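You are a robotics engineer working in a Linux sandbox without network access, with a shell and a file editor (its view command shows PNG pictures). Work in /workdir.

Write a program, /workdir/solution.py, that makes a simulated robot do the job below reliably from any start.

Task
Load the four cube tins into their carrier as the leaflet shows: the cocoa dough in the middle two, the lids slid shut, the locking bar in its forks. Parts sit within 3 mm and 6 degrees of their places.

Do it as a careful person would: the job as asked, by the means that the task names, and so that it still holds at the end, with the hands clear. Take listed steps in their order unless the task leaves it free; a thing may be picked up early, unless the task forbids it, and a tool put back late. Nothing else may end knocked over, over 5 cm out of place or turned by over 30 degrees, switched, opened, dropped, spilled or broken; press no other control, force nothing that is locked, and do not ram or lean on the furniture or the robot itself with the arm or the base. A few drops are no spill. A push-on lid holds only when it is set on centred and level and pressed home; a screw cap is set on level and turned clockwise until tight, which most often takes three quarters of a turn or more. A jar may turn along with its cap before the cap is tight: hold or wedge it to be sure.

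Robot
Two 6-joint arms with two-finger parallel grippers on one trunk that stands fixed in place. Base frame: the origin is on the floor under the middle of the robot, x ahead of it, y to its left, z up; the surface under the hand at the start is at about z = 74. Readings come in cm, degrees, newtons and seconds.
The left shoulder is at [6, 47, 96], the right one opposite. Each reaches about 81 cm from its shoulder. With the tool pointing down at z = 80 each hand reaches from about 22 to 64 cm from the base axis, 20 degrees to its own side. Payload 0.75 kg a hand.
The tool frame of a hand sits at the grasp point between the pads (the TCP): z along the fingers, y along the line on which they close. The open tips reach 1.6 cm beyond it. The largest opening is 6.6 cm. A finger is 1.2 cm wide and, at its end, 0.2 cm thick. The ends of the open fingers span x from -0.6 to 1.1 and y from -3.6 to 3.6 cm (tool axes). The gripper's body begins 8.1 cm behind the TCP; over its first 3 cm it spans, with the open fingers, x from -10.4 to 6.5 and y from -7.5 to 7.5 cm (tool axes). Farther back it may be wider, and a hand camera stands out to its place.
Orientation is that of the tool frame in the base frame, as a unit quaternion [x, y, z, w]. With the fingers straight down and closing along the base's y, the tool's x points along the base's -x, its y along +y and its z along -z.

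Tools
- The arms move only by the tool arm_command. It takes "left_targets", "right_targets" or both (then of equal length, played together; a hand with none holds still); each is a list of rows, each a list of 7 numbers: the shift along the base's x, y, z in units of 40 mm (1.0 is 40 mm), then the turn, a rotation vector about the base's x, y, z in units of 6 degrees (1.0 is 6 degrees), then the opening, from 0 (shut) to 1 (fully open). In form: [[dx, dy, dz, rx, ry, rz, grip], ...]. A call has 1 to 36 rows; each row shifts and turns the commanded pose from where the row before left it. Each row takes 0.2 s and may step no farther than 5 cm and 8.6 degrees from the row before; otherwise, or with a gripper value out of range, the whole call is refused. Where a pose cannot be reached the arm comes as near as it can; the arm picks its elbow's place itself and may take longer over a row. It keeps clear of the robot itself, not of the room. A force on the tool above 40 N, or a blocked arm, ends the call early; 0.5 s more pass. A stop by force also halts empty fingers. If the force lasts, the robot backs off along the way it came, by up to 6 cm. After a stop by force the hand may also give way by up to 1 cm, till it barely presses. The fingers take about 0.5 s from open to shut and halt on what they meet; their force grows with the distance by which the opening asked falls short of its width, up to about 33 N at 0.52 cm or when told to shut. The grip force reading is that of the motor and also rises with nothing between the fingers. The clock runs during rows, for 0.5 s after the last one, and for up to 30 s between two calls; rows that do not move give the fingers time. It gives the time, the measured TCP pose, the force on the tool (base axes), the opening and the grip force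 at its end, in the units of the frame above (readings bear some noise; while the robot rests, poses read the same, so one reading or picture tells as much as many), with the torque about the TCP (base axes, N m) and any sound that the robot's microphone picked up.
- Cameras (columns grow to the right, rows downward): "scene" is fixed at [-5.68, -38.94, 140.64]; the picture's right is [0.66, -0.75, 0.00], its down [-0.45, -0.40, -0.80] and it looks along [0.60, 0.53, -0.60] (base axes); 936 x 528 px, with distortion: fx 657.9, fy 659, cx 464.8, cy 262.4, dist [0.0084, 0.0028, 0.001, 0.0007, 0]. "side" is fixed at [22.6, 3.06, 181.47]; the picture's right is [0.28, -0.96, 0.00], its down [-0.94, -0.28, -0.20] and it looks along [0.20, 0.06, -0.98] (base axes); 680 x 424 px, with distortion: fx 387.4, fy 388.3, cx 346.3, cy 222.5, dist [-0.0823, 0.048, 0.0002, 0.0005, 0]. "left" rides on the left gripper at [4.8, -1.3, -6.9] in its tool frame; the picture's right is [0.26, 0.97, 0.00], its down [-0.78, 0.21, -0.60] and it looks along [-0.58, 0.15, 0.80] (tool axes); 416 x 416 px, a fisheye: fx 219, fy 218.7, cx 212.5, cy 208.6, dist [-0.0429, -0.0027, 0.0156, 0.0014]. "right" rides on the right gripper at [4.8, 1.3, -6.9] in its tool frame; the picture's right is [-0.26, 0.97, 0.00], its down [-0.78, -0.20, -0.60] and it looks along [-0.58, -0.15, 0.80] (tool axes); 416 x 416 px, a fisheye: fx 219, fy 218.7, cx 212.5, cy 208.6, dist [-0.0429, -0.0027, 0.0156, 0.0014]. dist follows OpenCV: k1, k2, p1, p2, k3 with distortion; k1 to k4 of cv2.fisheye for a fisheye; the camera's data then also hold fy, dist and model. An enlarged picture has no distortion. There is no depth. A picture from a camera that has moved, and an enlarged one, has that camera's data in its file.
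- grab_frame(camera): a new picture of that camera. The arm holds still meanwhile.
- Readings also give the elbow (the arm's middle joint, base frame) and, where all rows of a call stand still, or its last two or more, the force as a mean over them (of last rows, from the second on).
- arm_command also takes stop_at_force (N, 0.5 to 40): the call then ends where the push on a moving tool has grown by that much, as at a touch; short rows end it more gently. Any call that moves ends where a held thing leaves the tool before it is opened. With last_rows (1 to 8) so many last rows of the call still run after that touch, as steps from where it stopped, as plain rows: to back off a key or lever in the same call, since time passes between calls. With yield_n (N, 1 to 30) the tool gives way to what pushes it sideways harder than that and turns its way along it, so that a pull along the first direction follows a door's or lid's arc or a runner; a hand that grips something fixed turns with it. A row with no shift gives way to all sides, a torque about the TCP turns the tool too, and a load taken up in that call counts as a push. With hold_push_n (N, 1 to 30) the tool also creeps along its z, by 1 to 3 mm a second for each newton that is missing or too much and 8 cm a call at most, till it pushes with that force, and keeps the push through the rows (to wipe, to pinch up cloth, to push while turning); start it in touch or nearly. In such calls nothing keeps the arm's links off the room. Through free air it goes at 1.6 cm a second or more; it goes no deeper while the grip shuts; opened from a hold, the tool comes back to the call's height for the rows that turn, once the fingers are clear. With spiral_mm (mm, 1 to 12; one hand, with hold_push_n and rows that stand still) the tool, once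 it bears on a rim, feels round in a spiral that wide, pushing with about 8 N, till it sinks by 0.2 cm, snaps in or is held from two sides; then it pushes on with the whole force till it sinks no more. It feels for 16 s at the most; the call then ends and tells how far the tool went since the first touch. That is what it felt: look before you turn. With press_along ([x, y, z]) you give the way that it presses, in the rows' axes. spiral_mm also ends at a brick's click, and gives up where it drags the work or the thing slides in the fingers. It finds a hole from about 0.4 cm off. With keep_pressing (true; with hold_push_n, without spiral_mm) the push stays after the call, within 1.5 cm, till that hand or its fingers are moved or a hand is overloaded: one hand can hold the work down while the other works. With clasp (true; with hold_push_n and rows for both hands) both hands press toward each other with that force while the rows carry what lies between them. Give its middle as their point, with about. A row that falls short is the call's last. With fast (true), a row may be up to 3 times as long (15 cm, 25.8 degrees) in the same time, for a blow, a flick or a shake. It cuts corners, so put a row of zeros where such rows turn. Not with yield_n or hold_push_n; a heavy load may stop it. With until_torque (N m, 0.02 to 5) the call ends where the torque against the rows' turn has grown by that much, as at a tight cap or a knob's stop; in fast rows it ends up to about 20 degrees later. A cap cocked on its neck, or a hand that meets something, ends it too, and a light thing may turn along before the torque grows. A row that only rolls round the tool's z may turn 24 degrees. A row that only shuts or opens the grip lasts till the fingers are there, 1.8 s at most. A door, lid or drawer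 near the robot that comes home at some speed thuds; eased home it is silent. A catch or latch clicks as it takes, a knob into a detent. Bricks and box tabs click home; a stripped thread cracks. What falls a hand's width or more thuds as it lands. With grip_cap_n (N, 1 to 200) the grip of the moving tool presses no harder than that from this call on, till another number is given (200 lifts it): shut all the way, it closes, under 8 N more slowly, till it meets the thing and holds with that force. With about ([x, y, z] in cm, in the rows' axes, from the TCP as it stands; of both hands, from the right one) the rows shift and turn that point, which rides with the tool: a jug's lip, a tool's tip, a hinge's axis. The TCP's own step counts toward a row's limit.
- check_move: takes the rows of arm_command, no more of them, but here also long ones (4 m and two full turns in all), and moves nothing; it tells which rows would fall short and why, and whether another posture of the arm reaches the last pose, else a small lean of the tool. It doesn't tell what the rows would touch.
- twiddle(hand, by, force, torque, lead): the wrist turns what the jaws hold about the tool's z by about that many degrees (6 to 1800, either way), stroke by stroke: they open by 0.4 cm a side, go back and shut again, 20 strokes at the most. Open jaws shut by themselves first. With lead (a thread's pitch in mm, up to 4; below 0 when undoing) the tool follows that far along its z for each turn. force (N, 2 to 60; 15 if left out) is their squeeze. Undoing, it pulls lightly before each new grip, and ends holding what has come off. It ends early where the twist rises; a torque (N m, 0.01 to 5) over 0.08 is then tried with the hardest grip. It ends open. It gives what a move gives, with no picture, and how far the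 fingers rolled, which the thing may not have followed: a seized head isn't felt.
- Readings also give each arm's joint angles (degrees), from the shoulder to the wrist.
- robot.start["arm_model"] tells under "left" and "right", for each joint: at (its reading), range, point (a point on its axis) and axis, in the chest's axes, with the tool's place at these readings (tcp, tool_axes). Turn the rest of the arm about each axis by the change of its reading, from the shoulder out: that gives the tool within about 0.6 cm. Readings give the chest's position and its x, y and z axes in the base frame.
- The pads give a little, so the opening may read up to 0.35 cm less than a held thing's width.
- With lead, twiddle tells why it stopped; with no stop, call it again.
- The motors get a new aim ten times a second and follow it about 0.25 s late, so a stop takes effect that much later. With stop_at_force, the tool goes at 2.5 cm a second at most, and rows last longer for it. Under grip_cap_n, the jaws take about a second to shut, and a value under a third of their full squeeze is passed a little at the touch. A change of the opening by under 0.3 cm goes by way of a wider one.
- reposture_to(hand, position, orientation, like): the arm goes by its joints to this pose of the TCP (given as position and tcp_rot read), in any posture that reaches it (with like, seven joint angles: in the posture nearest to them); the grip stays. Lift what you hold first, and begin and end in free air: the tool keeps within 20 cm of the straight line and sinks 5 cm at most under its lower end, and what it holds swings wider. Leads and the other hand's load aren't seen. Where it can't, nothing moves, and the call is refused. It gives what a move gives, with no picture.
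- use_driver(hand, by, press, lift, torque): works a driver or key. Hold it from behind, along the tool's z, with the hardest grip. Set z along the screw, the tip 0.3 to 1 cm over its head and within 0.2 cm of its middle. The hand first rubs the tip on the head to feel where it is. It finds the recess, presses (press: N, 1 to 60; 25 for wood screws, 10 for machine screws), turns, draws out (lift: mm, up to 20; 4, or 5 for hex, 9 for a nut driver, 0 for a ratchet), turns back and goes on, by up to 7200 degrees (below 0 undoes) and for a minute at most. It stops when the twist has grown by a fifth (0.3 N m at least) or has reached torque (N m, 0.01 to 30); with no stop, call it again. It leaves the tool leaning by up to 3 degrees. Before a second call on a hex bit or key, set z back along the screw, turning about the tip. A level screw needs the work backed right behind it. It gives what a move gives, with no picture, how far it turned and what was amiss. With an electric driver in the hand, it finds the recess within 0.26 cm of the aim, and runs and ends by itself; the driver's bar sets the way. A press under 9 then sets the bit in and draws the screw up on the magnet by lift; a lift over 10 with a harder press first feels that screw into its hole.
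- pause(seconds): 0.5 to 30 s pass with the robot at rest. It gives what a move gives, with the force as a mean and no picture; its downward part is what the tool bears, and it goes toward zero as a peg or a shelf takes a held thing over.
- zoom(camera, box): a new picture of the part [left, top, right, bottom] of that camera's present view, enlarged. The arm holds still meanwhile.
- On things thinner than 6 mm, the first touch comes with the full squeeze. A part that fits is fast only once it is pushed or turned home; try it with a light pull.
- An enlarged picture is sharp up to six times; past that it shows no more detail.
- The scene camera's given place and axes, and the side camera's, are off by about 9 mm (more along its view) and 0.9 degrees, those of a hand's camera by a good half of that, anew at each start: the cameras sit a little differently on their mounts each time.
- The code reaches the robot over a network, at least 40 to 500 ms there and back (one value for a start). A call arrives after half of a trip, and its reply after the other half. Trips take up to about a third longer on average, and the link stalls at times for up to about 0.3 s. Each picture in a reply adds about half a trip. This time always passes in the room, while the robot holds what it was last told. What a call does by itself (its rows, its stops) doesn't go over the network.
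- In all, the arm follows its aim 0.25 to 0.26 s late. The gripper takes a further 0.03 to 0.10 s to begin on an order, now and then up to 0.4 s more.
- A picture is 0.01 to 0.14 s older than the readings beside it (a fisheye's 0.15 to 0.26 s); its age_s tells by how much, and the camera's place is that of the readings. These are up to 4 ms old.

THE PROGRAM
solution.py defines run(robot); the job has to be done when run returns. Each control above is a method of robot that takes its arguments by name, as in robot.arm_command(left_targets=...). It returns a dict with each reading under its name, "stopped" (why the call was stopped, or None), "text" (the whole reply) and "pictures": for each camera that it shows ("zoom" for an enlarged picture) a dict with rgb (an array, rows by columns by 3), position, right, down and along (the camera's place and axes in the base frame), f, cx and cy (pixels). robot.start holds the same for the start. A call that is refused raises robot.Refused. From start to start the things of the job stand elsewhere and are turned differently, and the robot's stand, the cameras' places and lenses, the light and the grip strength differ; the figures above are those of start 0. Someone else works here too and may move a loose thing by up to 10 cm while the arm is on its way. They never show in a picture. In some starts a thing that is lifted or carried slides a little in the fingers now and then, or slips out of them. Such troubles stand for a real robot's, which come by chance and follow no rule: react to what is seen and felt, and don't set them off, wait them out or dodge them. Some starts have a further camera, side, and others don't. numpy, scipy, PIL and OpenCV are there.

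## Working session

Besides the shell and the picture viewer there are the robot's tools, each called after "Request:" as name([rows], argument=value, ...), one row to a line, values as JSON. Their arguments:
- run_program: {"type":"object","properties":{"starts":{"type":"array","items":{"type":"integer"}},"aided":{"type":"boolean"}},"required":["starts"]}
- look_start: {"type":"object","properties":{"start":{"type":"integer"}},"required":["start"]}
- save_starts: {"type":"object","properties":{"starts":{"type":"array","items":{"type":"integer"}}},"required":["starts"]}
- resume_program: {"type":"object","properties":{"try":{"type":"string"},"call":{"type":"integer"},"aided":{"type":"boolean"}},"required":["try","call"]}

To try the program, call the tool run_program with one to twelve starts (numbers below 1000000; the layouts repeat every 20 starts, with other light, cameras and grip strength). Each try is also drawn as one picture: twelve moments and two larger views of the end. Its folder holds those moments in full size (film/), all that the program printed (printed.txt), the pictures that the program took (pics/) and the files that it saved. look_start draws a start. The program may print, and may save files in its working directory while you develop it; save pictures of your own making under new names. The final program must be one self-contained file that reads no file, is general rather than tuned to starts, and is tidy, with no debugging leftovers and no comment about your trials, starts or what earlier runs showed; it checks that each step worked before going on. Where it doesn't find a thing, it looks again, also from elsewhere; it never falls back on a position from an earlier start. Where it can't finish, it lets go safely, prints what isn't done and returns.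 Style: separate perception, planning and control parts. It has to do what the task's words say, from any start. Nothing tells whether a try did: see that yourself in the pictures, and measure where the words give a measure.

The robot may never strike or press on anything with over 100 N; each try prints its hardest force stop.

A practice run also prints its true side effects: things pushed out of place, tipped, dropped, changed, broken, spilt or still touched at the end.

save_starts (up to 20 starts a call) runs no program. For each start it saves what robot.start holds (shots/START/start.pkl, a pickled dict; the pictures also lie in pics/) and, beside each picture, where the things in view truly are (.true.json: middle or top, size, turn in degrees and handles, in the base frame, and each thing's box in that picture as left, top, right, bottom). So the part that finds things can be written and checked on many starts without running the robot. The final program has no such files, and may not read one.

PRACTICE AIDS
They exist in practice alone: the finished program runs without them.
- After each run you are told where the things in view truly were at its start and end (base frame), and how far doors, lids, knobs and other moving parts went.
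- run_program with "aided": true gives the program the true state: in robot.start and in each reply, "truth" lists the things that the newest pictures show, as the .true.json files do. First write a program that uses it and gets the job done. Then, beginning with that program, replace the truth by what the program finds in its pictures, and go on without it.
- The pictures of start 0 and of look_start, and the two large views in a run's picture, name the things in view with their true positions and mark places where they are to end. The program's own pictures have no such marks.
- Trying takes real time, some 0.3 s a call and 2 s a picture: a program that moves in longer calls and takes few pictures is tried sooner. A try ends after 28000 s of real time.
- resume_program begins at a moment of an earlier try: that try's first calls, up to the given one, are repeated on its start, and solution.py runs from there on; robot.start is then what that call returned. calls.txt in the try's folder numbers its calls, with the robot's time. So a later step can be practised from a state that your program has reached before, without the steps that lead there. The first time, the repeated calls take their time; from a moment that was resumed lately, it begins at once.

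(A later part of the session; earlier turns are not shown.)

View /workdir/runs/028_start4/film.png

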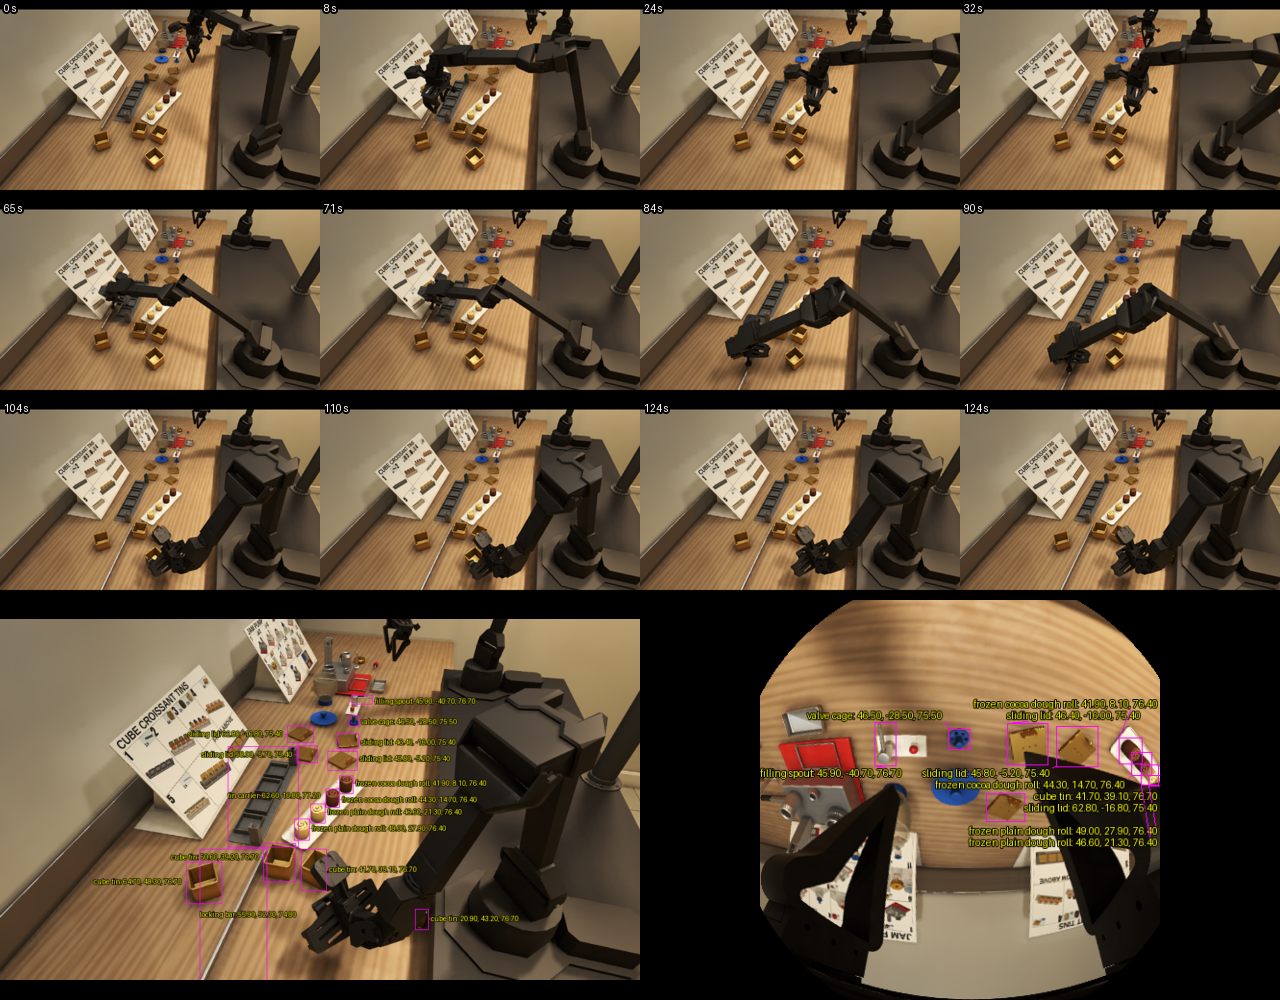

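```bash
cd /workdir && wc -l src/* && cat build.sh && cat hook.py && cat src/a_geom.py src/b1_shape.py
```

```text
  218 src/a_geom.py
  232 src/b1_shape.py
  129 src/b2_parts.py
  159 src/b3_sight.py
  138 src/b4_survey.py
  174 src/c_plan.py
  123 src/d1_arm.py
  159 src/d2_hand.py
  172 src/e_job.py
 1504 total
#!/bin/bash
# build.sh LAST RESUME FIRST
cd /workdir; cat src/*.py > solution.py
if [ "$1" != final ]; then printf "\nLAST=${1:-99}\nRESUME='/workdir/runs/$2'\nFIRST=${3:-0}\n" >> solution.py; cat hook.py >> solution.py; fi
python3 -c "exec(open('solution.py').read())"


# ---- development harness ----
import pickle, time, traceback, json, os, sys
sys.path.insert(0,'/workdir')
import dev as _dev
from PIL import Image as _Image
np.set_printoptions(precision=2,suppress=True,linewidth=220,floatmode='fixed')
_K={k.name:k for k in (CARRIER,TIN,LID,PLAIN,COCOA,BAR)}
_OBJ={**{n:k for n,k in _K.items()},**{n+'.shape':k.shape for n,k in _K.items()},'F1':FINGERS[1],'F-1':FINGERS[-1]}
class _P(pickle.Pickler):
    def persistent_id(s,o):
        if isinstance(o,_Robot): return 'robot'
        if isinstance(o,type) and globals().get(o.__name__) is o and o is not Rotation: return 'class:'+o.__name__
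        if isinstance(o,(Kind,Shape)): return next((n for n,k in _OBJ.items() if k is o),None)
def _load(f,robot=None):
    class U(pickle.Unpickler):
        def persistent_load(s,i): return robot if i=='robot' else globals()[i[6:]] if i.startswith('class:') else _OBJ[i]
    return U(open(f,'rb')).load()
_S=dict(n=0,t=0,truth=None,t0=time.time())
def log(*a):
    a+=_S.pop('extra',())
    with open('log.txt','a') as f: print(f"[{_S['n']:3d}]",*[round(x,2) if isinstance(x,float) else x for x in a],file=f)
def _true(part,frame=None):
    frame=part.frame if frame is None else frame; key={'plain roll':'plain','cocoa roll':'cocoa','tin':'cube tin'}.get(part.kind.name,part.kind.name)
    c=[t for t in _S['truth'] or [] if key in t['name']]
    return min(c,key=lambda t:np.hypot(*(t['centre'][:2]-frame[:2,3]))) if c else None
def _rel(h,part):
    a,b=_true(part),_true(h.load,h.tool@h.hold)
    if not(a and b): return ()
    return 'true',apply(inverse(pose([*a['centre'][:2],a['foot_top_z'][0]],rot_z(yaw_of(part.frame)))),np.array(b['centre'])-[0,0,b['size'][2]/2]),b['tilt']
class _Robot:
    def __init__(s,r): s.r=r; s.start=r.start
    def __getattr__(s,name):
        def call(**k):
            r=getattr(s.r,name)(**k); _S['n']+=1; _S['t']=r.get('time_s',_S['t']); _S['last']=r
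            if r.get('pictures'):
                _S['pic']=list(r['pictures'].values())[0]
                if r.get('truth'):
                    _S['truth']=r['truth']; open('truth.jsonl','a').write(json.dumps([_S['n'],r['truth']])+'\n')
            if r.get('stopped'): log('STOPPED',r['stopped'])
            for key in r:
                if 'sound' in key or 'heard' in key: log('SOUND',r[key])
            return r
        return call
def _wrap(cls,name,after):
    f=getattr(cls,name)
    def g(self,*a,**k):
        r=f(self,*a,**k); after(self,r,*a,**k); return r
    setattr(cls,name,g)
def _looked(h,s,*a,**k):
    s.n=_S['n']; s.fixes=[]
    os.makedirs('s',exist_ok=True)
    _P(open(f's/{s.n:03d}.pkl','wb')).dump(dict(pic={k:v for k,v in _S['pic'].items() if k!='rgb'},hand={k:v for k,v in h.__dict__.items() if k not in('kinematics','world')},parts=(h.world.carrier,h.world.loaded,h.world.loose),truth=_S['truth']))
    _Image.fromarray(s.view.rgb).save(f's/{s.n:03d}.png')
def _tracked(h,s,part,*a,**k):
    f=max(s.fixes,key=lambda f:f.support)
    if h.load and h.load.kind is LID and part.kind is CARRIER: part=min((p for p in h.world.loaded if p.kind is TIN),key=lambda p:apart(p.frame,h.tool)[0])
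    _P(open(f's/{s.n:03d}.fit','wb')).dump(([(h.load.kind,inverse(h.mount)@h.hold)] if h.load else [])+[(p.kind,inverse(h.tool@h.mount)@p.frame) for p in h.world.parts() if p.root is part.root and p is not h.load])
    log(h.side[0],'track',part.kind.name,'{%.1f %.1f %.1f'%(*part.frame[:2,3],yaw_of(part.frame)),'sh %.2f de'%f.shown,(h.error-h.usual_error)[2:5],'} %.2f'%f.support,
        *(('load',difference(inverse(part.frame)@h.tool@h.hold,np.eye(4)),'%.2f'%getattr(s,'gs',0),*_rel(h,part)) if h.load else ('tip',apply(inverse(part.frame)@h.tool,TIP))))
_wrap(Hand,'look',_looked); _wrap(Hand,'track',_tracked)
_wrap(Sight,'locate',lambda s,r,*a,**k: s.fixes.append(r) if hasattr(s,'fixes') else None)
_gauge=gauge
def gauge(part,spread,sights,others):
    r=_gauge(part,spread,sights,others)
    for s in sights: _P(open(f's/{s.n:03d}.fit','wb')).dump([(part.kind,inverse(s.camera())@r[0])]); s.gs=r[1]
    a=_true(part); b=min((t for t in _S['truth'] or [] if t['name']=='cube tin'),key=lambda t:np.hypot(*(t['centre'][:2]-part.frame[:2,3])),default=None)
    if a and b and part.kind in (LID,PLAIN,COCOA): _S['extra']=('true',rot_z(-yaw_of(part.frame))@(np.array(a['centre'])-b['centre']),a['tilt'])
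    return r
def _gr(s,r,kind,hold,*a,**k):
    s.gs=r[1]; d=apply(inverse(r[0]),TIP)-apply(inverse(hold),TIP); t=difference(r[0],hold)[3:]
    if r[2] or r[1]<.45: log('  HOLD',kind.name,'dtip',d,'turn',t,'%.2f'%r[1])
_wrap(Sight,'grasped',_gr)
_wrap(Arm,'grip',lambda h,r,*a,**k: log(h.side[0],'grip',float(a[0]),'->',h.width))
class _Done(Exception): pass
def _next(job,r):
    _P(open(f'state{_S["n"]}.pkl','wb')).dump((0,job)); log('==',r[0].__name__,r[1] if isinstance(r[1],int) else '','t',_S['t'],'real',round(time.time()-_S['t0']))
    if len(job.world.loaded)>=LAST: raise _Done
_wrap(Job,'next_step',_next)
_survey=Job.survey
def _sv(job):
    if _S.pop('skip',0): return
    _survey(job); log('survey missing',[k.name for k in job.world.missing()])
Job.survey=_sv
def run(robot):
    robot=_Robot(robot)
    if robot.start['time_s']>0: job=_load(RESUME,robot)[1]; _S['skip']=not FIRST; _S['n']=int(RESUME.split('state')[-1][:-4])
    else: job=Job(robot)
    try:
        job.work(); log('== end',_S['t'],round(time.time()-_S['t0']))
    except _Done: pass
    except Exception:
        log('EXC',[(f.name,f.lineno) for f in traceback.extract_tb(sys.exc_info()[2])][2:],repr(sys.exc_info()[1])); print(sys.exc_info()[1])
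import copy
import itertools
from collections import namedtuple

import cv2
import numpy as np
from scipy import ndimage
from scipy.spatial import ConvexHull
from scipy.spatial.transform import Rotation


# ============================================================================
# Geometry: rigid poses (4 x 4, cm), cameras, arm kinematics
# ============================================================================

def rotvec(degrees):
    return Rotation.from_rotvec(np.asarray(degrees, float), degrees=True).as_matrix()


def rot_x(angle):
    return rotvec([angle, 0, 0])


def rot_y(angle):
    return rotvec([0, angle, 0])


def rot_z(angle):
    return rotvec([0, 0, angle])


def turn_of(rotation):
    """Rotation vector (degrees) of a rotation or a pose."""
    return Rotation.from_matrix(rotation[:3, :3]).as_rotvec(degrees=True)


def pose(position=(0, 0, 0), rotation=None):
    out = np.eye(4)
    out[:3, 3] = position
    if rotation is not None:
        out[:3, :3] = rotation[:3, :3]
    return out


def inverse(frame):
    return np.linalg.inv(frame)


def apply(frame, points):
    return np.asarray(points, float) @ frame[:3, :3].T + frame[:3, 3]


def shifted(frame, shift):
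    return pose(frame[:3, 3] + shift, frame)


def raised(frame, height):
    return shifted(frame, [0, 0, height])


def yaw_of(frame):
    return np.degrees(np.arctan2(frame[1, 0] - frame[0, 1], frame[0, 0] + frame[1, 1]))


def lean_of(frame):
    return np.degrees(np.arccos(np.clip(frame[2, 2], -1, 1)))


def wrap(angle, period=360.0):
    return (angle + period / 2) % period - period / 2


def apart(a, b):
    """Distance (cm) and angle (degrees) between two poses."""
    return np.linalg.norm(a[:3, 3] - b[:3, 3]), np.linalg.norm(turn_of(a[:3, :3] @ b[:3, :3].T))


def difference(a, b):
    """The shift and the turn about its own origin that take pose b to pose a."""
    return np.r_[a[:3, 3] - b[:3, 3], turn_of(a[:3, :3] @ b[:3, :3].T)]


def offset(frame, change):
    return pose(frame[:3, 3] + change[:3], rotvec(change[3:]) @ frame[:3, :3])


def blend(a, b, share):
    return offset(a, share * difference(b, a))


def unit(vectors):
    vectors = np.asarray(vectors, float)
    return vectors / np.maximum(np.linalg.norm(vectors, axis=-1, keepdims=True), 1e-12)


def tool_rotation(heading, tilt):
    """Fingers leaning by tilt from straight down toward heading, closing on a level line."""
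    return rot_z(heading) @ rot_y(-tilt) @ np.diag([-1.0, 1.0, -1.0])


def angle_about(axis, a, b):
    """The turn about the axis that brings vector a nearest to vector b."""
    return np.degrees(np.arctan2(axis @ np.cross(a, b), a @ b - (a @ axis) * (b @ axis)))


class Kinematics:
    """The six turning joints of one arm, from the robot's own arm model. The last three meet in the wrist."""

    def __init__(self, model, chest):
        self.live = [i for i, axis in enumerate(model["axis"]) if np.linalg.norm(axis) > 0.5]
        self.at = np.array(model["at"], float)[self.live]
        self.limits = np.array(model["range"], float)[self.live]
        self.points = apply(chest, np.array(model["point"], float)[self.live])
        self.axes = unit(np.array(model["axis"], float)[self.live] @ chest[:3, :3].T)
        self.home = chest @ pose(model["tcp"], Rotation.from_matrix(np.array(model["tool_axes"], float).T).as_matrix())
        self.shoulder, elbow, self.wrist = self.points[[1, 2, 4]]
        self.upper_arm, self.forearm = elbow - self.shoulder, self.wrist - elbow
        self.lengths = np.linalg.norm([self.upper_arm, self.forearm], axis=1)
        self.wrist_in_tool = apply(inverse(self.home), self.wrist)

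    def forward(self, joints):
        frame = np.eye(4)
        for turn, point in zip(rotvec(self.axes * (joints - self.at)[:, None]), self.points):
            frame = frame @ pose(point - turn @ point, turn)
        return frame @ self.home

    def solve(self, goal, near=(0,) * 6):
        """The joints for a tool pose; of the wrist's two postures, the one whose roll is nearer to the given one."""
        axes, (upper, lower) = self.axes, self.lengths
        stretch = apply(goal, self.wrist_in_tool) - self.shoulder
        bend = np.degrees(np.arccos(np.clip((stretch @ stretch - upper ** 2 - lower ** 2) / (2 * upper * lower), -1, 1)))
        turns = np.zeros(6)
        turns[0] = angle_about(axes[0], self.wrist - self.shoulder, stretch)
        turns[2] = bend - angle_about(axes[2], self.upper_arm, self.forearm)
        swing, _, elbow = rotvec(axes[:3] * turns[:3, None])
        turns[1] = angle_about(axes[1], self.upper_arm + elbow @ self.forearm, swing.T @ stretch)
        rest = (swing @ rotvec(axes[1] * turns[1]) @ elbow).T @ goal[:3, :3] @ self.home[:3, :3].T
        roll = self.at[3] + angle_about(axes[3], axes[5], rest @ axes[5])
        turns[3] = near[3] + wrap(roll - near[3], 180) - self.at[3]
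        for joint, other in ((4, 5), (5, 4)):
            rest = rotvec(axes[joint - 1] * turns[joint - 1]).T @ rest
            turns[joint] = wrap(self.at[joint] + angle_about(axes[joint], axes[other], rest @ axes[other])) - self.at[joint]
        return self.at + turns

    def spare_reach(self, goal):
        """How much farther (cm) the wrist could get from the shoulder."""
        return self.lengths.sum() - np.linalg.norm(apply(goal, self.wrist_in_tool) - self.shoulder)

    def at_ease(self, joints):
        """Whether the joints are well within their ranges."""
        margins = [5, 2, 5, 40, 5, 12]
        return ((joints > self.limits[:, 0] + margins) & (joints < self.limits[:, 1] - margins)).all()

    def follow(self, frames, joints):
        """The joints all along a chain of tool poses."""
        return np.array(list(itertools.accumulate(frames, lambda near, frame: self.solve(frame, near), initial=joints))[1:])


class View:
    """One picture with its lens; frame is the camera's pose as the robot reports it."""

    def __init__(self, picture):
        self.rgb = np.asarray(picture["rgb"])
        self.height, self.width = self.rgb.shape[:2]
        axes = np.array([picture["right"], picture["down"], picture["along"]], float).T
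        self.frame = pose(picture["position"], Rotation.from_matrix(axes).as_matrix())
        self.focal = np.array([picture["f"], picture.get("fy", picture["f"])], float)
        self.centre = np.array([picture["cx"], picture["cy"]], float)
        self.dist = None if picture.get("dist") is None else np.array(picture["dist"], float)
        self.fisheye = picture.get("model") == "fisheye"
        self.tones = np.log(cv2.GaussianBlur(self.rgb.astype(np.float32), (0, 0), 0.7) + 60)
        yellow = np.log(cv2.GaussianBlur(self.rgb.astype(np.float32), (0, 0), 1.0) + 6) @ np.float32([-1.4, 2.4, -1])
        self.yellow = yellow - np.median(yellow[(self.rgb.max(2) > 60) & (np.abs(yellow) < 0.3)])

    def shows(self, pixels, border=4):
        inside = ((pixels > border) & (pixels < [self.width - border - 1, self.height - border - 1])).all(-1)
        return inside & (np.linalg.norm((pixels - self.centre) / self.focal, axis=-1) < 1.03) if self.fisheye else inside

    @staticmethod
    def sample(image, pixels):
        return cv2.remap(image, pixels.astype(np.float32), None, cv2.INTER_LINEAR, borderMode=cv2.BORDER_REPLICATE)

    def _bend(self, theta):
        return theta * np.polyval(np.r_[self.dist[::-1], 1.0], theta ** 2)

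    def _distort(self, xy):
        k1, k2, p1, p2, k3 = self.dist
        x, y = xy[..., 0], xy[..., 1]
        r2 = np.minimum(x * x + y * y, 2.0)
        gain = 1 + r2 * (k1 + r2 * (k2 + r2 * k3))
        return np.stack([x * gain + 2 * p1 * x * y + p2 * (r2 + 2 * x * x),
                         y * gain + 2 * p2 * x * y + p1 * (r2 + 2 * y * y)], -1)

    def project(self, points):
        """Pixels of points given in the camera's frame."""
        points = np.asarray(points, float)
        if self.fisheye:
            radius = np.maximum(np.hypot(points[..., :1], points[..., 1:2]), 1e-9)
            xy = points[..., :2] / radius * self._bend(np.minimum(np.arctan2(radius, points[..., 2:]), 1.5))
        else:
            xy = points[..., :2] / np.maximum(points[..., 2:], 0.05)
            if self.dist is not None:
                xy = self._distort(xy)
        return xy * self.focal + self.centre

    def rays(self, pixels):
        """Unit rays of pixels, in the camera's frame."""
        seen = (np.asarray(pixels, float) - self.centre) / self.focal
        if self.fisheye:
            bent = np.maximum(np.linalg.norm(seen, axis=-1, keepdims=True), 1e-9)
            grid = np.linspace(0, 1.5, 600)
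            theta = np.interp(bent, self._bend(grid), grid)
            return np.concatenate([seen / bent * np.sin(theta), np.cos(theta)], -1)
        xy = seen
        if self.dist is not None:
            for _ in range(8):
                xy = xy + seen - self._distort(xy)
        return unit(np.concatenate([xy, np.ones_like(xy[..., :1])], -1))


# ============================================================================
# Perception: shapes made of convex solids, and their fit to a picture's edges
# ============================================================================

def box(xs, ys, zs):
    return np.array(list(itertools.product(xs, ys, zs)), float)


def square_ring(profile, centre=(0, 0)):
    """Four mitred walls; profile lists (half width, height) round the wall's section."""
    wall = np.array([[half, side * half, z] for half, z in profile for side in (-1, 1)])
    return [wall @ rot_z(90 * k).T + [*centre, 0] for k in range(4)]


def mirrored(*solids):
    return [np.asarray(solid, float) * [1, side, 1] for solid in solids for side in (1, -1)]


class Shape:
    """A union of convex solids, with its edges cut into short pieces.

    worth weighs the pieces by their places. Of a rounded shape only the outline is looked for.
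    """

    def __init__(self, solids, piece=0.8, worth=lambda middles: np.ones(len(middles)), rounded=False):
        hulls = [ConvexHull(solid) for solid in solids]
        planes = [np.unique(hull.equations.round(6), axis=0) for hull in hulls]
        self.planes = np.vstack(planes)
        self.starts = np.cumsum([0] + [len(p) for p in planes[:-1]])
        self.solids, self.corners = solids, np.vstack(solids)
        self.bounds = np.array([(np.min(solid, 0), np.max(solid, 0)) for solid in solids])
        pieces = [p for hull in hulls for p in self._pieces(hull, piece)]
        middles, halves, faces = (np.array(column) for column in zip(*pieces))
        around = np.radians(np.arange(5, 360, 10))[None, :, None]
        ring = np.cos(around) * faces[:, None, 0] + np.sin(around) * np.cross(unit(halves), faces[:, 0])[:, None]
        buried = (self.distance(middles[:, None] + 0.01 * ring) < 0).mean(1)
        smooth = (faces[:, 0] * faces[:, 1]).sum(1) > 0.93
        real = np.where(smooth, buried < 0.55, (np.abs(buried - 0.5) > 0.05) & (buried < 0.9))
        real &= np.isin(np.arange(len(real)), np.unique(middles.round(2), axis=0, return_index=True)[1])
        real &= worth(middles) > 0
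        self.middles, self.halves, self.faces, self.smooth = middles[real], halves[real], faces[real], smooth[real]
        self.worth = worth(self.middles)
        self.smooth |= rounded

    @staticmethod
    def _pieces(hull, piece):
        for i, neighbours in enumerate(hull.neighbors):
            for k, j in enumerate(neighbours):
                normals = hull.equations[[i, j], :3]
                a, b = hull.points[np.delete(hull.simplices[i], k)]
                length = np.linalg.norm(b - a)
                if j < i or normals[0] @ normals[1] > 0.9999 or length < 0.35:
                    continue
                count = max(1, round(length / piece))
                for share in (np.arange(count) + 0.5) / count:
                    yield a + share * (b - a), (b - a) / count / 2, normals

    def distance(self, points):
        """Rough signed distance of points from the shape."""
        heights = points @ self.planes[:, :3].T + self.planes[:, 3]
        return np.maximum.reduceat(heights, self.starts, axis=-1).min(-1)

    def hides(self, points, eye, margin=-0.004):
        """Which points the shape hides from the eye."""
        near = points @ self.planes[:, :3].T + self.planes[:, 3] - margin
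        far = self.planes[:, :3] @ eye + self.planes[:, 3] - margin
        crossing = near / np.where(np.abs(near - far) < 1e-9, 1e-9, near - far)
        enter = np.where(near > 0, np.where(far > 0, 2.0, crossing), 0.0)
        leave = np.where((near <= 0) & (far > 0), crossing, 1.0)
        return (np.maximum.reduceat(enter, self.starts, axis=1) < np.minimum.reduceat(leave, self.starts, axis=1)).any(1)

    def visible(self, eye):
        """Which edge pieces show from the eye, and which are outlines."""
        facing = np.einsum("nkd,nd->nk", self.faces, eye - self.middles) > 0
        outline = facing[:, 0] != facing[:, 1]
        shown = np.where(self.smooth, outline, facing.any(1))
        shown[shown] = ~self.hides(self.middles[shown], eye)
        return shown, outline

    def joined(self, other, frame):
        """This shape with another one fixed to it."""
        whole, turn = copy.copy(self), frame[:3, :3].T
        added = dict(planes=other.planes @ inverse(frame), starts=other.starts + len(self.planes),
                     middles=apply(frame, other.middles), halves=other.halves @ turn, faces=other.faces @ turn,
                     smooth=other.smooth, worth=other.worth)
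        for name, values in added.items():
            setattr(whole, name, np.concatenate([getattr(self, name), values]))
        return whole


def screened(points, screens):
    """Which points of the camera's frame lie behind any of the posed shapes."""
    hidden = np.zeros(len(points), bool)
    for shape, frame in screens:
        back = inverse(frame)
        hidden |= shape.hides(apply(back, points), back[:3, 3], margin=0.02)
    return hidden


class Edges:
    """The picture's edges near the edge pieces of a shape, as posed in the camera's frame."""

    PEAKS = 6

    def __init__(self, view, shape, in_camera, reach, screens=()):
        self.view = view
        shown, outline = shape.visible(inverse(in_camera)[:3, 3])
        points = apply(in_camera, shape.middles)
        shown[shown] = ~screened(points[shown], screens)
        centres = view.project(points)
        halves = view.project(apply(in_camera, shape.middles + shape.halves)) - centres
        shown &= view.shows(centres) & (points[:, 2] > 1) & (np.linalg.norm(halves, axis=1) > 0.8)
        self.index = np.flatnonzero(shown)
        self.points, self.outline = shape.middles[shown], outline[shown]
        self.centres, halves = centres[shown], halves[shown]
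        self.normals = unit(halves[:, ::-1] * [1, -1])
        self.weights = np.minimum(np.linalg.norm(halves, axis=1) / 4, 1) * np.where(self.outline, 1.0, 0.6) * shape.worth[shown]
        self.offsets = np.zeros((len(self.points), self.PEAKS))
        self.strengths = np.zeros_like(self.offsets)
        if len(self.points):
            self._find_peaks(halves, int(np.ceil(reach)) + 2)

    def _find_peaks(self, halves, reach):
        across = np.arange(-reach, reach + 1.0)
        along = np.linspace(-0.8, 0.8, 7)
        spots = (self.centres[:, None, None] + across[None, :, None, None] * self.normals[:, None, None]
                 + along[None, None, :, None] * halves[:, None, None])
        strips = self.view.sample(self.view.tones, spots.reshape(len(spots), -1, 2)).reshape(*spots.shape[:3], 3)
        slopes = (strips[:, 2:] - strips[:, :-2]) / 2
        response = np.linalg.norm(slopes.mean(2), axis=-1)
        low, middle, high = response[:, :-2], response[:, 1:-1], response[:, 2:]
        peaks = np.where((middle >= low) & (middle > high), middle, 0)
        places = across[2:-2] + np.clip(0.5 * (low - high) / np.minimum(low - 2 * middle + high, -1e-9), -0.5, 0.5)
        nearby = ndimage.maximum_filter1d(middle, 7, axis=1)
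        peaks = peaks ** 2 / (peaks ** 2 + EDGE_CONTRAST ** 2) * peaks / (nearby + 1e-9)
        best = np.argsort(-peaks * np.exp(-(places / reach) ** 2), axis=1)[:, :self.PEAKS]
        self.offsets = np.take_along_axis(places, best, 1)
        self.strengths = np.take_along_axis(peaks, best, 1)

    def slide(self, in_camera, points=None):
        """How far (pixels) each piece has moved across itself at another pose."""
        pixels = self.view.project(apply(in_camera, self.points if points is None else points))
        return ((pixels - self.centres) * self.normals).sum(1)

    def match(self, slide, blur):
        """For each piece: its miss (pixels), the trust in it, and its support."""
        misses = self.offsets - slide[:, None]
        likely = self.strengths * np.exp(-0.5 * (misses / blur) ** 2)
        total = likely.sum(1)
        return (likely * misses).sum(1) / (total + 1e-9), self.weights * total / (total + 0.15), likely.max(1)

    def support(self, in_camera, blur):
        return (self.match(self.slide(in_camera), blur)[2] * self.weights).sum() / (self.weights.sum() + 2)


EDGE_CONTRAST = 0.035


def nudge(values):
    return pose(values[:3], rotvec(values[3:]))


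def fit(shape, looks, spread, reach, start=None, finest=1.0):
    """Adjust some values till the shape lies on the edges of one or more pictures.

    Each look is (view, place, screens): place turns the values into the shape's pose in that camera's frame, and
    screens may hide it. spread is the expected size of each value, reach the first search width (pixels).
    Gives the values and the share of the edges that the pictures bear out.
    """
    spread = np.asarray(spread, float)
    values = np.zeros(len(spread)) if start is None else np.array(start, float)
    steps = 0.01 * np.eye(len(values))
    blur = max(reach / 2, finest)
    while True:
        found = [(Edges(view, shape, place(values), 2.5 * blur, screens), place) for view, place, screens in looks]
        if min(len(edges.points) for edges, _ in found) < 6:
            return values, 0.0
        slopes = [np.stack([edges.slide(place(values + step)) / 0.01 for step in steps], 1) for edges, place in found]
        change = np.zeros(len(values))
        for _ in range(6):
            stiffness, pull = np.diag(2 / spread ** 2), -2 * (values + change) / spread ** 2
            for (edges, _), slope in zip(found, slopes):
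                miss, trust, _ = edges.match(slope @ change, blur)
                weighted = slope.T * trust / blur ** 2
                stiffness, pull = stiffness + weighted @ slope, pull + weighted @ miss
            change += np.linalg.solve(stiffness, pull)
        values = values + change
        if blur <= finest:
            return values, float(np.mean([edges.support(place(values), 1.2 * finest) for edges, place in found]))
        blur = max(blur * 0.6, finest)


def search(shape, looks, spread, draws=1500, rivals=4):
    """Like fit, but from anywhere within the spread: the best of many drawn values are refined."""
    spread = np.asarray(spread, float)
    rest = np.zeros(len(spread))
    found = []
    for view, place, screens in looks:
        edges = Edges(view, shape, place(rest), 3, screens)
        if len(edges.points) < 6:
            return rest, 0.0
        slopes = np.stack([edges.slide(place(step)) / 0.01 for step in 0.01 * np.diag(spread)], 1)
        reach = int(np.clip(2.2 * np.median(np.linalg.norm(slopes, axis=1)), 6, 45))
        found.append((Edges(view, shape, place(rest), reach, screens), slopes, reach))
    chance = np.random.default_rng(0)
    best = rest[None]
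    for width in (1.0, 0.4, 0.15):
        drawn = best[np.arange(draws) % len(best)] + width * chance.normal(size=(draws, len(rest)))
        score = -0.004 * (drawn ** 2).sum(1)
        for edges, slopes, reach in found:
            misses = edges.offsets[:, None] - np.arange(-2 * reach, 2 * reach + 1)[None, :, None]
            table = (edges.strengths[:, None] * np.exp(-0.5 * (misses / max(1.5, width * reach / 8)) ** 2)).max(2)
            slides = np.clip(np.rint(slopes @ drawn.T).astype(int) + 2 * reach, 0, 4 * reach)
            score += edges.weights @ np.take_along_axis(table, slides, 1) / edges.weights.sum() / len(found)
        ranked = drawn[np.argsort(-score)[:300]]
        best = ranked[distinct(ranked @ found[0][1].T, 2.5, 30)]
    starts = [rest, *(best[:rivals] * spread)]
    sharp = max((fit(shape, looks, spread, 5, start) for start in starts),
                key=lambda result: result[1] - 0.003 * ((result[0] / spread) ** 2).sum())
    broad = fit(shape, looks, spread, 7, sharp[0])
    return broad if broad[1] > sharp[1] - 0.03 else sharp


def distinct(rows, gap, most):
    """Indices of the first rows that differ from one another by more than the gap."""
    kept = [0]
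    for i, row in enumerate(rows):
        if len(kept) < most and ((rows[kept] - row) ** 2).mean(1).min() > gap ** 2:
            kept.append(i)
    return kept
```

```bash
cd /workdir && cat src/b2_parts.py src/b3_sight.py
```

```text
# ----------------------------------------------------------------------------
# The parts. Each frame has its origin under the part's middle, z up, and x the
# way that the lids slide.
# ----------------------------------------------------------------------------

TABLE_Z = 74.0
FULL_WIDTH = 6.6
TIP = np.array([0.44, 0, 1.6])
PINCH = np.array([0.2, 0, 0.9])
TRAY_FLOOR = 0.4
CARRIER_FLOOR = 0.36
POCKET_TOP = 1.86
POCKETS = [pose([0.5, 7.6 * k, CARRIER_FLOOR]) for k in (-1.5, -0.5, 0.5, 1.5)]
FORK_TOP = 6.4
BAR_SEAT = pose([-3.13, 0, 4.3])
BAR_HALF = 16.8
BAR_HEIGHT = 1.7
TIN_HEIGHT = 5.4
TIN_FLOOR = 0.12
RIM_HALF = 2.95
ROLL_RADIUS = 1.85
ROLL_HEIGHT = 4.0
ROLL_SEAT = pose([0, 0, 0.3])
LID_HALF = 3.17
LID_SKIRT = 0.62
LID_TOP = 0.82
TAB_HALF = 1.4
TAB_X = 0.13 - LID_HALF
TAB_TOP = 2.72
LID_SHUT = pose([0, 0, TIN_HEIGHT - LID_SKIRT])


def carrier_solids():
    floor, seat, slot = CARRIER_FLOOR, BAR_SEAT[2, 3], BAR_SEAT[0, 3]
    solids = [box([-4.3, 4.3], [-17.2, 17.2], [0, floor])]
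    for pocket in POCKETS:
        solids += square_ring([(3.03, floor), (2.98, POCKET_TOP), (2.84, 1.55), (2.82, floor)], pocket[:2, 3])
    prongs = [[[slot + side * x, y, z] for y in (15.62, 17.2)
               for x, z in ((1.17, seat), (1.17, FORK_TOP), (0.62, FORK_TOP), (0.36, 6.0), (0.36, seat))]
              for side in (1, -1)]
    return solids + mirrored(box([-4.3, -1.96], [15.62, 17.2], [floor, seat]),
                             box([-4.3, -1.96], [16.92, 17.2], [seat, FORK_TOP]), *prongs)


def tin_solids():
    wall = [[x, side * y, z] for x, y in ((2.6, 2.6), (2.7, 2.6)) for side in (1, -1) for z in (TIN_FLOOR, TIN_HEIGHT)]
    rim = [[x, side * y, z] for x, y in ((2.6, 2.6), (2.75, 2.75), (RIM_HALF, 2.55)) for side in (1, -1)
           for z in (TIN_HEIGHT - 0.3, TIN_HEIGHT)]
    sides = [np.array(solid) @ rot_z(90 * k).T for k in range(4) for solid in (wall, rim)]
    floor = np.vstack([box([-2.7, 2.7], [-2.6, 2.6], [0.03, TIN_FLOOR]), box([-2.6, 2.6], [-2.7, 2.7], [0.03, TIN_FLOOR])])
    return sides + [floor]


def lid_solids():
    back = -LID_HALF
    plate = [[x, y, z] for y in (-3.3, 3.3) for x, z in
             ((back, LID_TOP), (LID_HALF, LID_TOP), (LID_HALF - 0.4, LID_SKIRT), (back, LID_SKIRT))]
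    tab = [[x, side * y, z] for x in (back, back + 0.26) for side in (1, -1) for y, z in
           ((TAB_HALF, LID_TOP), (TAB_HALF, TAB_TOP - 0.42), (TAB_HALF - 0.42, TAB_TOP))]
    stop = box([back, back + 0.24], [-2.72, 2.72], [0, LID_SKIRT])
    return [np.array(plate), np.array(tab), stop] + mirrored(box([back, LID_HALF - 0.62], [3.06, 3.3], [0, LID_SKIRT]))


def roll_solids():
    around = np.radians(np.arange(0, 360, 18))
    profile = (1.68, 0), (1.83, 0.7), (1.83, 3.1), (1.77, 3.7), (1.57, ROLL_HEIGHT)
    return [np.array([[r * np.cos(a), r * np.sin(a), z] for a in around for r, z in profile])]


def finger_solid(side, depth):
    """A finger's wedge in the tool frame, shut, from its tip back to depth behind the grasp point."""
    tip = np.array([[-0.04, 0, 1.6], [0.92, 0, 1.6], [0.92, 0.22, 1.6], [-0.04, 0.22, 1.6]])
    root = np.array([[-1.33, 0.35, -2], [1.97, 0.39, -2], [1.65, 1.77, -2], [-1.4, 0.9, -2]])
    return np.vstack([tip, tip + (root - tip) * (depth + 1.6) / 3.6]) * [1, side, 1]


def knuckle_solid(side):
    around = np.radians(np.arange(0, 360, 45))
    return np.array([[x, side * (1.94 + 0.92 * np.cos(a)), 0.92 * np.sin(a) - 5.18] for a in around for x in (-0.2, 2.72)])


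class Kind:
    """A sort of part.

    Seen from above it is told by its outline at the given level, which repeats after period degrees, and by its
    tint (1 yellower than the table, -1 redder). turns are the yaws that its outline cannot tell apart.
    """

    def __init__(self, name, shape, level, tint, period, turns=(0,), rests=(0.0,)):
        self.name, self.shape, self.level, self.tint = name, shape, level, tint
        self.period, self.turns, self.rests = period, turns, rests
        flat = (np.abs(shape.middles[:, 2] - level) < 0.01) & (np.abs(shape.halves[:, 2]) < 0.01)
        shares = np.linspace(-0.8, 0.8, 5)[:, None]
        self.outline = (shape.middles[flat, None, :2] + shares * shape.halves[flat, None, :2]).reshape(-1, 2)
        self.bearings = np.repeat(np.arctan2(shape.halves[flat, 1], shape.halves[flat, 0]), len(shares))
        self.radius = np.linalg.norm(self.outline, axis=1).max()


CARRIER = Kind("carrier", Shape(carrier_solids(), 1.3), POCKET_TOP, 0, 180, (0, 180))
TIN = Kind("tin", Shape(tin_solids(), 0.8, lambda middles: np.abs(middles[:, 2] - TIN_HEIGHT + 0.3) > 0.01), TIN_HEIGHT, 1, 90)
LID = Kind("lid", Shape(lid_solids()), LID_TOP, 1, 90, (0, 90, -90, 180))
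PLAIN = Kind("plain roll", Shape(roll_solids(), 0.6, rounded=True), ROLL_HEIGHT, 1, 1, rests=(TRAY_FLOOR, 0.0))
COCOA = Kind("cocoa roll", PLAIN.shape, ROLL_HEIGHT, -1, 1, rests=(TRAY_FLOOR, 0.0))
BAR = Kind("bar", Shape([box([-0.3, 0.3], [-BAR_HALF, BAR_HALF], [0, BAR_HEIGHT])], 0.9,
                        lambda middles: np.where(np.abs(middles[:, 1]) > BAR_HALF - 0.1, 5.0, 1.0)), BAR_HEIGHT, 0, 180)
ROLLS = (PLAIN, COCOA, COCOA, PLAIN)
FINGERS = {side: Shape([finger_solid(side, 5.5), knuckle_solid(side)], 5.0) for side in (1, -1)}


class Part:
    """A part on the table, or riding on a base: local is where it is on that, seat where it belongs."""

    seat = None

    def __init__(self, kind, frame):
        self.kind, self.base, self.local = kind, None, frame

    @property
    def frame(self):
        return self.local if self.base is None else self.base.frame @ self.local

    @property
    def root(self):
        return self if self.base is None else self.base.root

    def put(self, frame, base=None):
        self.base, self.local = base, frame if base is None else inverse(base.frame) @ frame


# ----------------------------------------------------------------------------
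# Finding parts in a picture
# ----------------------------------------------------------------------------

Fix = namedtuple("Fix", "kind frame error support shown")
SURE = 0.55


def camera_mount(view, reading, width):
    """The hand camera's true pose in the tool frame, from the outlines of the fingers."""
    tips = Shape([finger_solid(side, 2.0) + [0, side * width / 2, 0] for side in (1, -1)], 0.4,
                 lambda middles: middles[:, 2] > -1.2, rounded=True)
    shadow = copy.copy(view)
    dark = np.clip(view.rgb.max(2, keepdims=True), 45, 70).repeat(3, 2).astype(np.float32)
    shadow.tones = np.log(cv2.GaussianBlur(dark, (0, 0), 0.7))
    spread = [0.3, 0.3, 0.5, 0.4, 0.4, 0.4]

    def place(values):
        return nudge(values) @ inverse(view.frame) @ reading

    rough = [fit(tips, [(shadow, place, ())], spread, 40, [0, 0, depth, 0, 0, 0], 2.0)[0] for depth in (-0.8, 0, 0.8)]
    values, support = max((fit(tips, [(view, place, ())], spread, 4, start) for start in rough), key=lambda r: r[1])
    return inverse(place(values)), support


class Sight:
    """A hand camera's picture, with the hand's reading, the reading's likely error, and what blocks the view."""

    CELL = 0.15

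    def __init__(self, view, mount, reading, error, blinds):
        self.view, self.mount, self.reading, self.error = view, mount, reading, error
        self.screens = [(shape, inverse(mount) @ frame) for shape, frame in blinds]

    def camera(self, error=None):
        return offset(self.reading, self.error if error is None else error) @ self.mount

    def tie(self, fix, frame):
        """Correct the hand's pose so that a part that was found comes to lie at the frame."""
        self.error = difference(frame @ inverse(fix.frame) @ offset(self.reading, fix.error), self.reading)

    def locate(self, kind, guess, spread=(0.5, 3.0), lean=0.7, others=(), wide=True):
        """Fit a part that stands near the guess; the hand's height and lean are corrected along with it."""
        def state(values):
            return (offset(guess, np.array([values[0], values[1], 0, 0, 0, values[2]])),
                    self.error + [0, 0, values[3], values[4], values[5], 0])

        def place(values):
            frame, error = state(values)
            return inverse(self.camera(error)) @ frame

        spreads = [spread[0], spread[0], spread[1] if kind.period > 1 else 0.01, 0.3, lean, lean]
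        looks = [(self.view, place, self.screens + self.nearby(others))]
        values, support = search(kind.shape, looks, spreads) if wide else fit(kind.shape, looks, spreads, 6)
        return Fix(kind, *state(values), support * self.tint_match(kind, place(values), looks[0][2]),
                   self.share_shown(kind, place(values), looks[0][2]))

    def grasped(self, kind, hold, others=()):
        """Where a part lies in the tool frame, the support for that, and whether it has slid from the given hold."""
        def place(values):
            return inverse(self.mount) @ pose(PINCH) @ nudge(values) @ pose(-PINCH) @ hold

        looks = [(self.view, place, self.screens[:2] + self.nearby(others))]
        still = fit(kind.shape, looks, [0.15, 0.1, 0.15] + ([0.1] * 3 if kind in ROLLS else [0.7, 1.0, 0.7]), 6)
        slid = max((fit(kind.shape, looks, [0.5, 0.15, 0.5, 2, 25, 2], 14, [0, 0, 0.2, 0, swing, 0])
                    for swing in range(-30, 31, 10)), key=lambda result: result[1])
        values, support = slid if slid[1] > still[1] + 0.09 else still
        return self.mount @ place(values), support * self.tint_match(kind, place(values), looks[0][2]), values is slid[0]

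    def share_shown(self, kind, in_camera, screens):
        points = apply(in_camera, kind.shape.middles[kind.shape.visible(inverse(in_camera)[:3, 3])[0]])
        return (self.view.shows(self.view.project(points)) & ~screened(points, screens)).mean()

    def uncovered(self, screens):
        """A mask of the picture without the outlines of the posed shapes."""
        clear = np.ones((self.view.height, self.view.width), np.float32)
        for shape, frame in screens:
            for solid in shape.solids:
                cv2.fillConvexPoly(clear, cv2.convexHull(self.view.project(apply(frame, solid)).astype(np.int32)), 0)
        return cv2.erode(clear, np.ones((5, 5)))

    def bareness(self, points, parts):
        """For a grid of points on the table: 3 wood, 2 something else, 1 behind one of the parts, 0 not shown."""
        pixels = self.view.project(apply(inverse(self.camera()), points))
        shown = self.view.shows(pixels) & (self.view.sample(self.uncovered(self.screens), pixels) > 0.5)
        tones = self.view.sample(self.view.tones, pixels)
        shown &= (tones.max(2) > np.log(115)) & (pixels[..., 1] < 0.6 * self.view.height)
        red = tones[..., 0] - tones[..., 1]
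        wood = (red > np.percentile(red[shown], 60) - 0.07) & (np.abs(self.view.sample(self.view.yellow, pixels)) < 0.12)
        behind = self.view.sample(cv2.erode(self.uncovered(self.nearby(parts)), np.ones((7, 7))), pixels) < 0.5
        return shown * np.where(behind, 1, 2 + wood)

    def nearby(self, parts):
        return [(part.kind.shape, inverse(self.camera()) @ part.frame) for part in parts]

    def tint_match(self, kind, in_camera, screens):
        """1 where the picture has the part's tint, falling to 0 where it has another."""
        corners = kind.shape.middles
        points = apply(in_camera, 0.7 * corners + 0.3 * corners.mean(0))
        pixels = self.view.project(points)
        shown = self.view.shows(pixels) & ~screened(points, screens)
        if not kind.tint or not shown.any():
            return 1.0
        yellow = self.view.sample(self.view.yellow, pixels[None, shown])[0]
        glare = self.view.sample(self.view.rgb, pixels[None, shown])[0, :, 1] > 240
        return float(np.clip(2 * ((kind.tint * yellow > 0.09) | (glare & (kind.tint * yellow > 0))).mean(), 0, 1))

    def find(self, kind, centre, radius, yaw=0.0, swing=180.0, most=5, lean=0.7, others=()):
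        """The parts of a kind that stand within the radius of a point, the surest first."""
        fixes = []
        for guess in self._spots(kind, centre, radius, yaw, min(swing, kind.period / 2), most, others):
            turns = [turn for turn in kind.turns if abs(wrap(yaw_of(guess) + turn - yaw)) <= swing + 1]
            fixes.append(max((self.locate(kind, guess @ pose(rotation=rot_z(turn)), (0.5 + lean / 3, 3.0), lean, others, lean > 1)
                              for turn in turns), key=lambda fix: fix.support))
        return sorted(fixes, key=lambda fix: -fix.support)

    def _plan_view(self, kind, centre, cells, others):
        """The picture as from above at the level of the kind's outline: edge bearings, what shows, and tint."""
        steps = self.CELL * np.arange(-cells, cells + 1)
        grid = np.stack(np.meshgrid(steps, steps, [kind.level], indexing="ij"), -1)[:, :, 0] + centre
        pixels = self.view.project(apply(inverse(self.camera()), grid))
        taller = [part for part in others if part.frame[2, 3] + part.kind.level > centre[2] + kind.level]
        shown = self.view.shows(pixels) * self.view.sample(self.uncovered(self.screens + self.nearby(taller)), pixels)
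        dx, dy = np.gradient(self.view.sample(self.view.tones, pixels), axis=(0, 1))
        power = (dx * dx + dy * dy).sum(2) + EDGE_CONTRAST ** 2
        tinted = np.clip(kind.tint * self.view.sample(self.view.yellow, pixels) / 0.08 - 1, -1, 1)
        layers = np.dstack([(dy * dy - dx * dx).sum(2) / power, -2 * (dx * dy).sum(2) / power, np.ones_like(power), tinted])
        return cv2.GaussianBlur((layers * shown[..., None]).astype(np.float32), (0, 0), 1.0)

    def _spots(self, kind, centre, radius, yaw, swing, most, others):
        """Poses at which the plan view looks like the kind's outline."""
        reach, size = int(radius / self.CELL), int(kind.radius / self.CELL) + 2
        plan = self._plan_view(kind, centre, reach + size, others)
        count = int(np.radians(swing) * kind.radius / 0.45 + 0.9)
        yaws = yaw + swing * np.arange(-count, count + 1) / max(count, 1)
        scores = []
        for angle in yaws:
            cells = np.rint(kind.outline @ rot_z(angle)[:2, :2].T / self.CELL).astype(np.int32) + size
            doubled = 2 * (kind.bearings + np.radians(angle))
            stencil = np.zeros((2 * size + 1, 2 * size + 1, 4), np.float32)
            marks = np.stack([np.cos(doubled), np.sin(doubled), np.full(len(cells), -0.2), np.zeros(len(cells))], 1)
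            np.add.at(stencil, tuple(cells.T), marks / len(cells))
            inside = cv2.fillConvexPoly(np.zeros(stencil.shape[:2], np.float32), cv2.convexHull(cells[:, ::-1].copy()), 1)
            stencil[..., 3] = 0.15 * abs(kind.tint) * inside / inside.sum()
            scores.append(cv2.matchTemplate(plan, stencil, cv2.TM_CCORR))
        score, turn = np.max(scores, 0), yaws[np.argmax(scores, 0)]
        peaks = np.argwhere((score == ndimage.maximum_filter(score, 21)) & (score > (0.25 if kind.tint else 0.05)))
        peaks = sorted(map(tuple, peaks), key=lambda cell: -score[cell])[:most]
        return [pose(centre + self.CELL * np.array([i - reach, j - reach, 0]), rot_z(turn[i, j])) for i, j in peaks]


def gauge(part, spread, sights, others):
    """Fit a part to pictures whose cameras' places are known; gives its pose and the support for it."""
    looks = [(sight.view, lambda values, sight=sight: inverse(sight.camera()) @ part.frame @ nudge(values),
              sight.screens + sight.nearby(others)) for sight in sights]
    values, support = search(part.kind.shape, looks, spread)
    return part.frame @ nudge(values), support * sights[0].tint_match(part.kind, looks[0][1](values), looks[0][2])
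```

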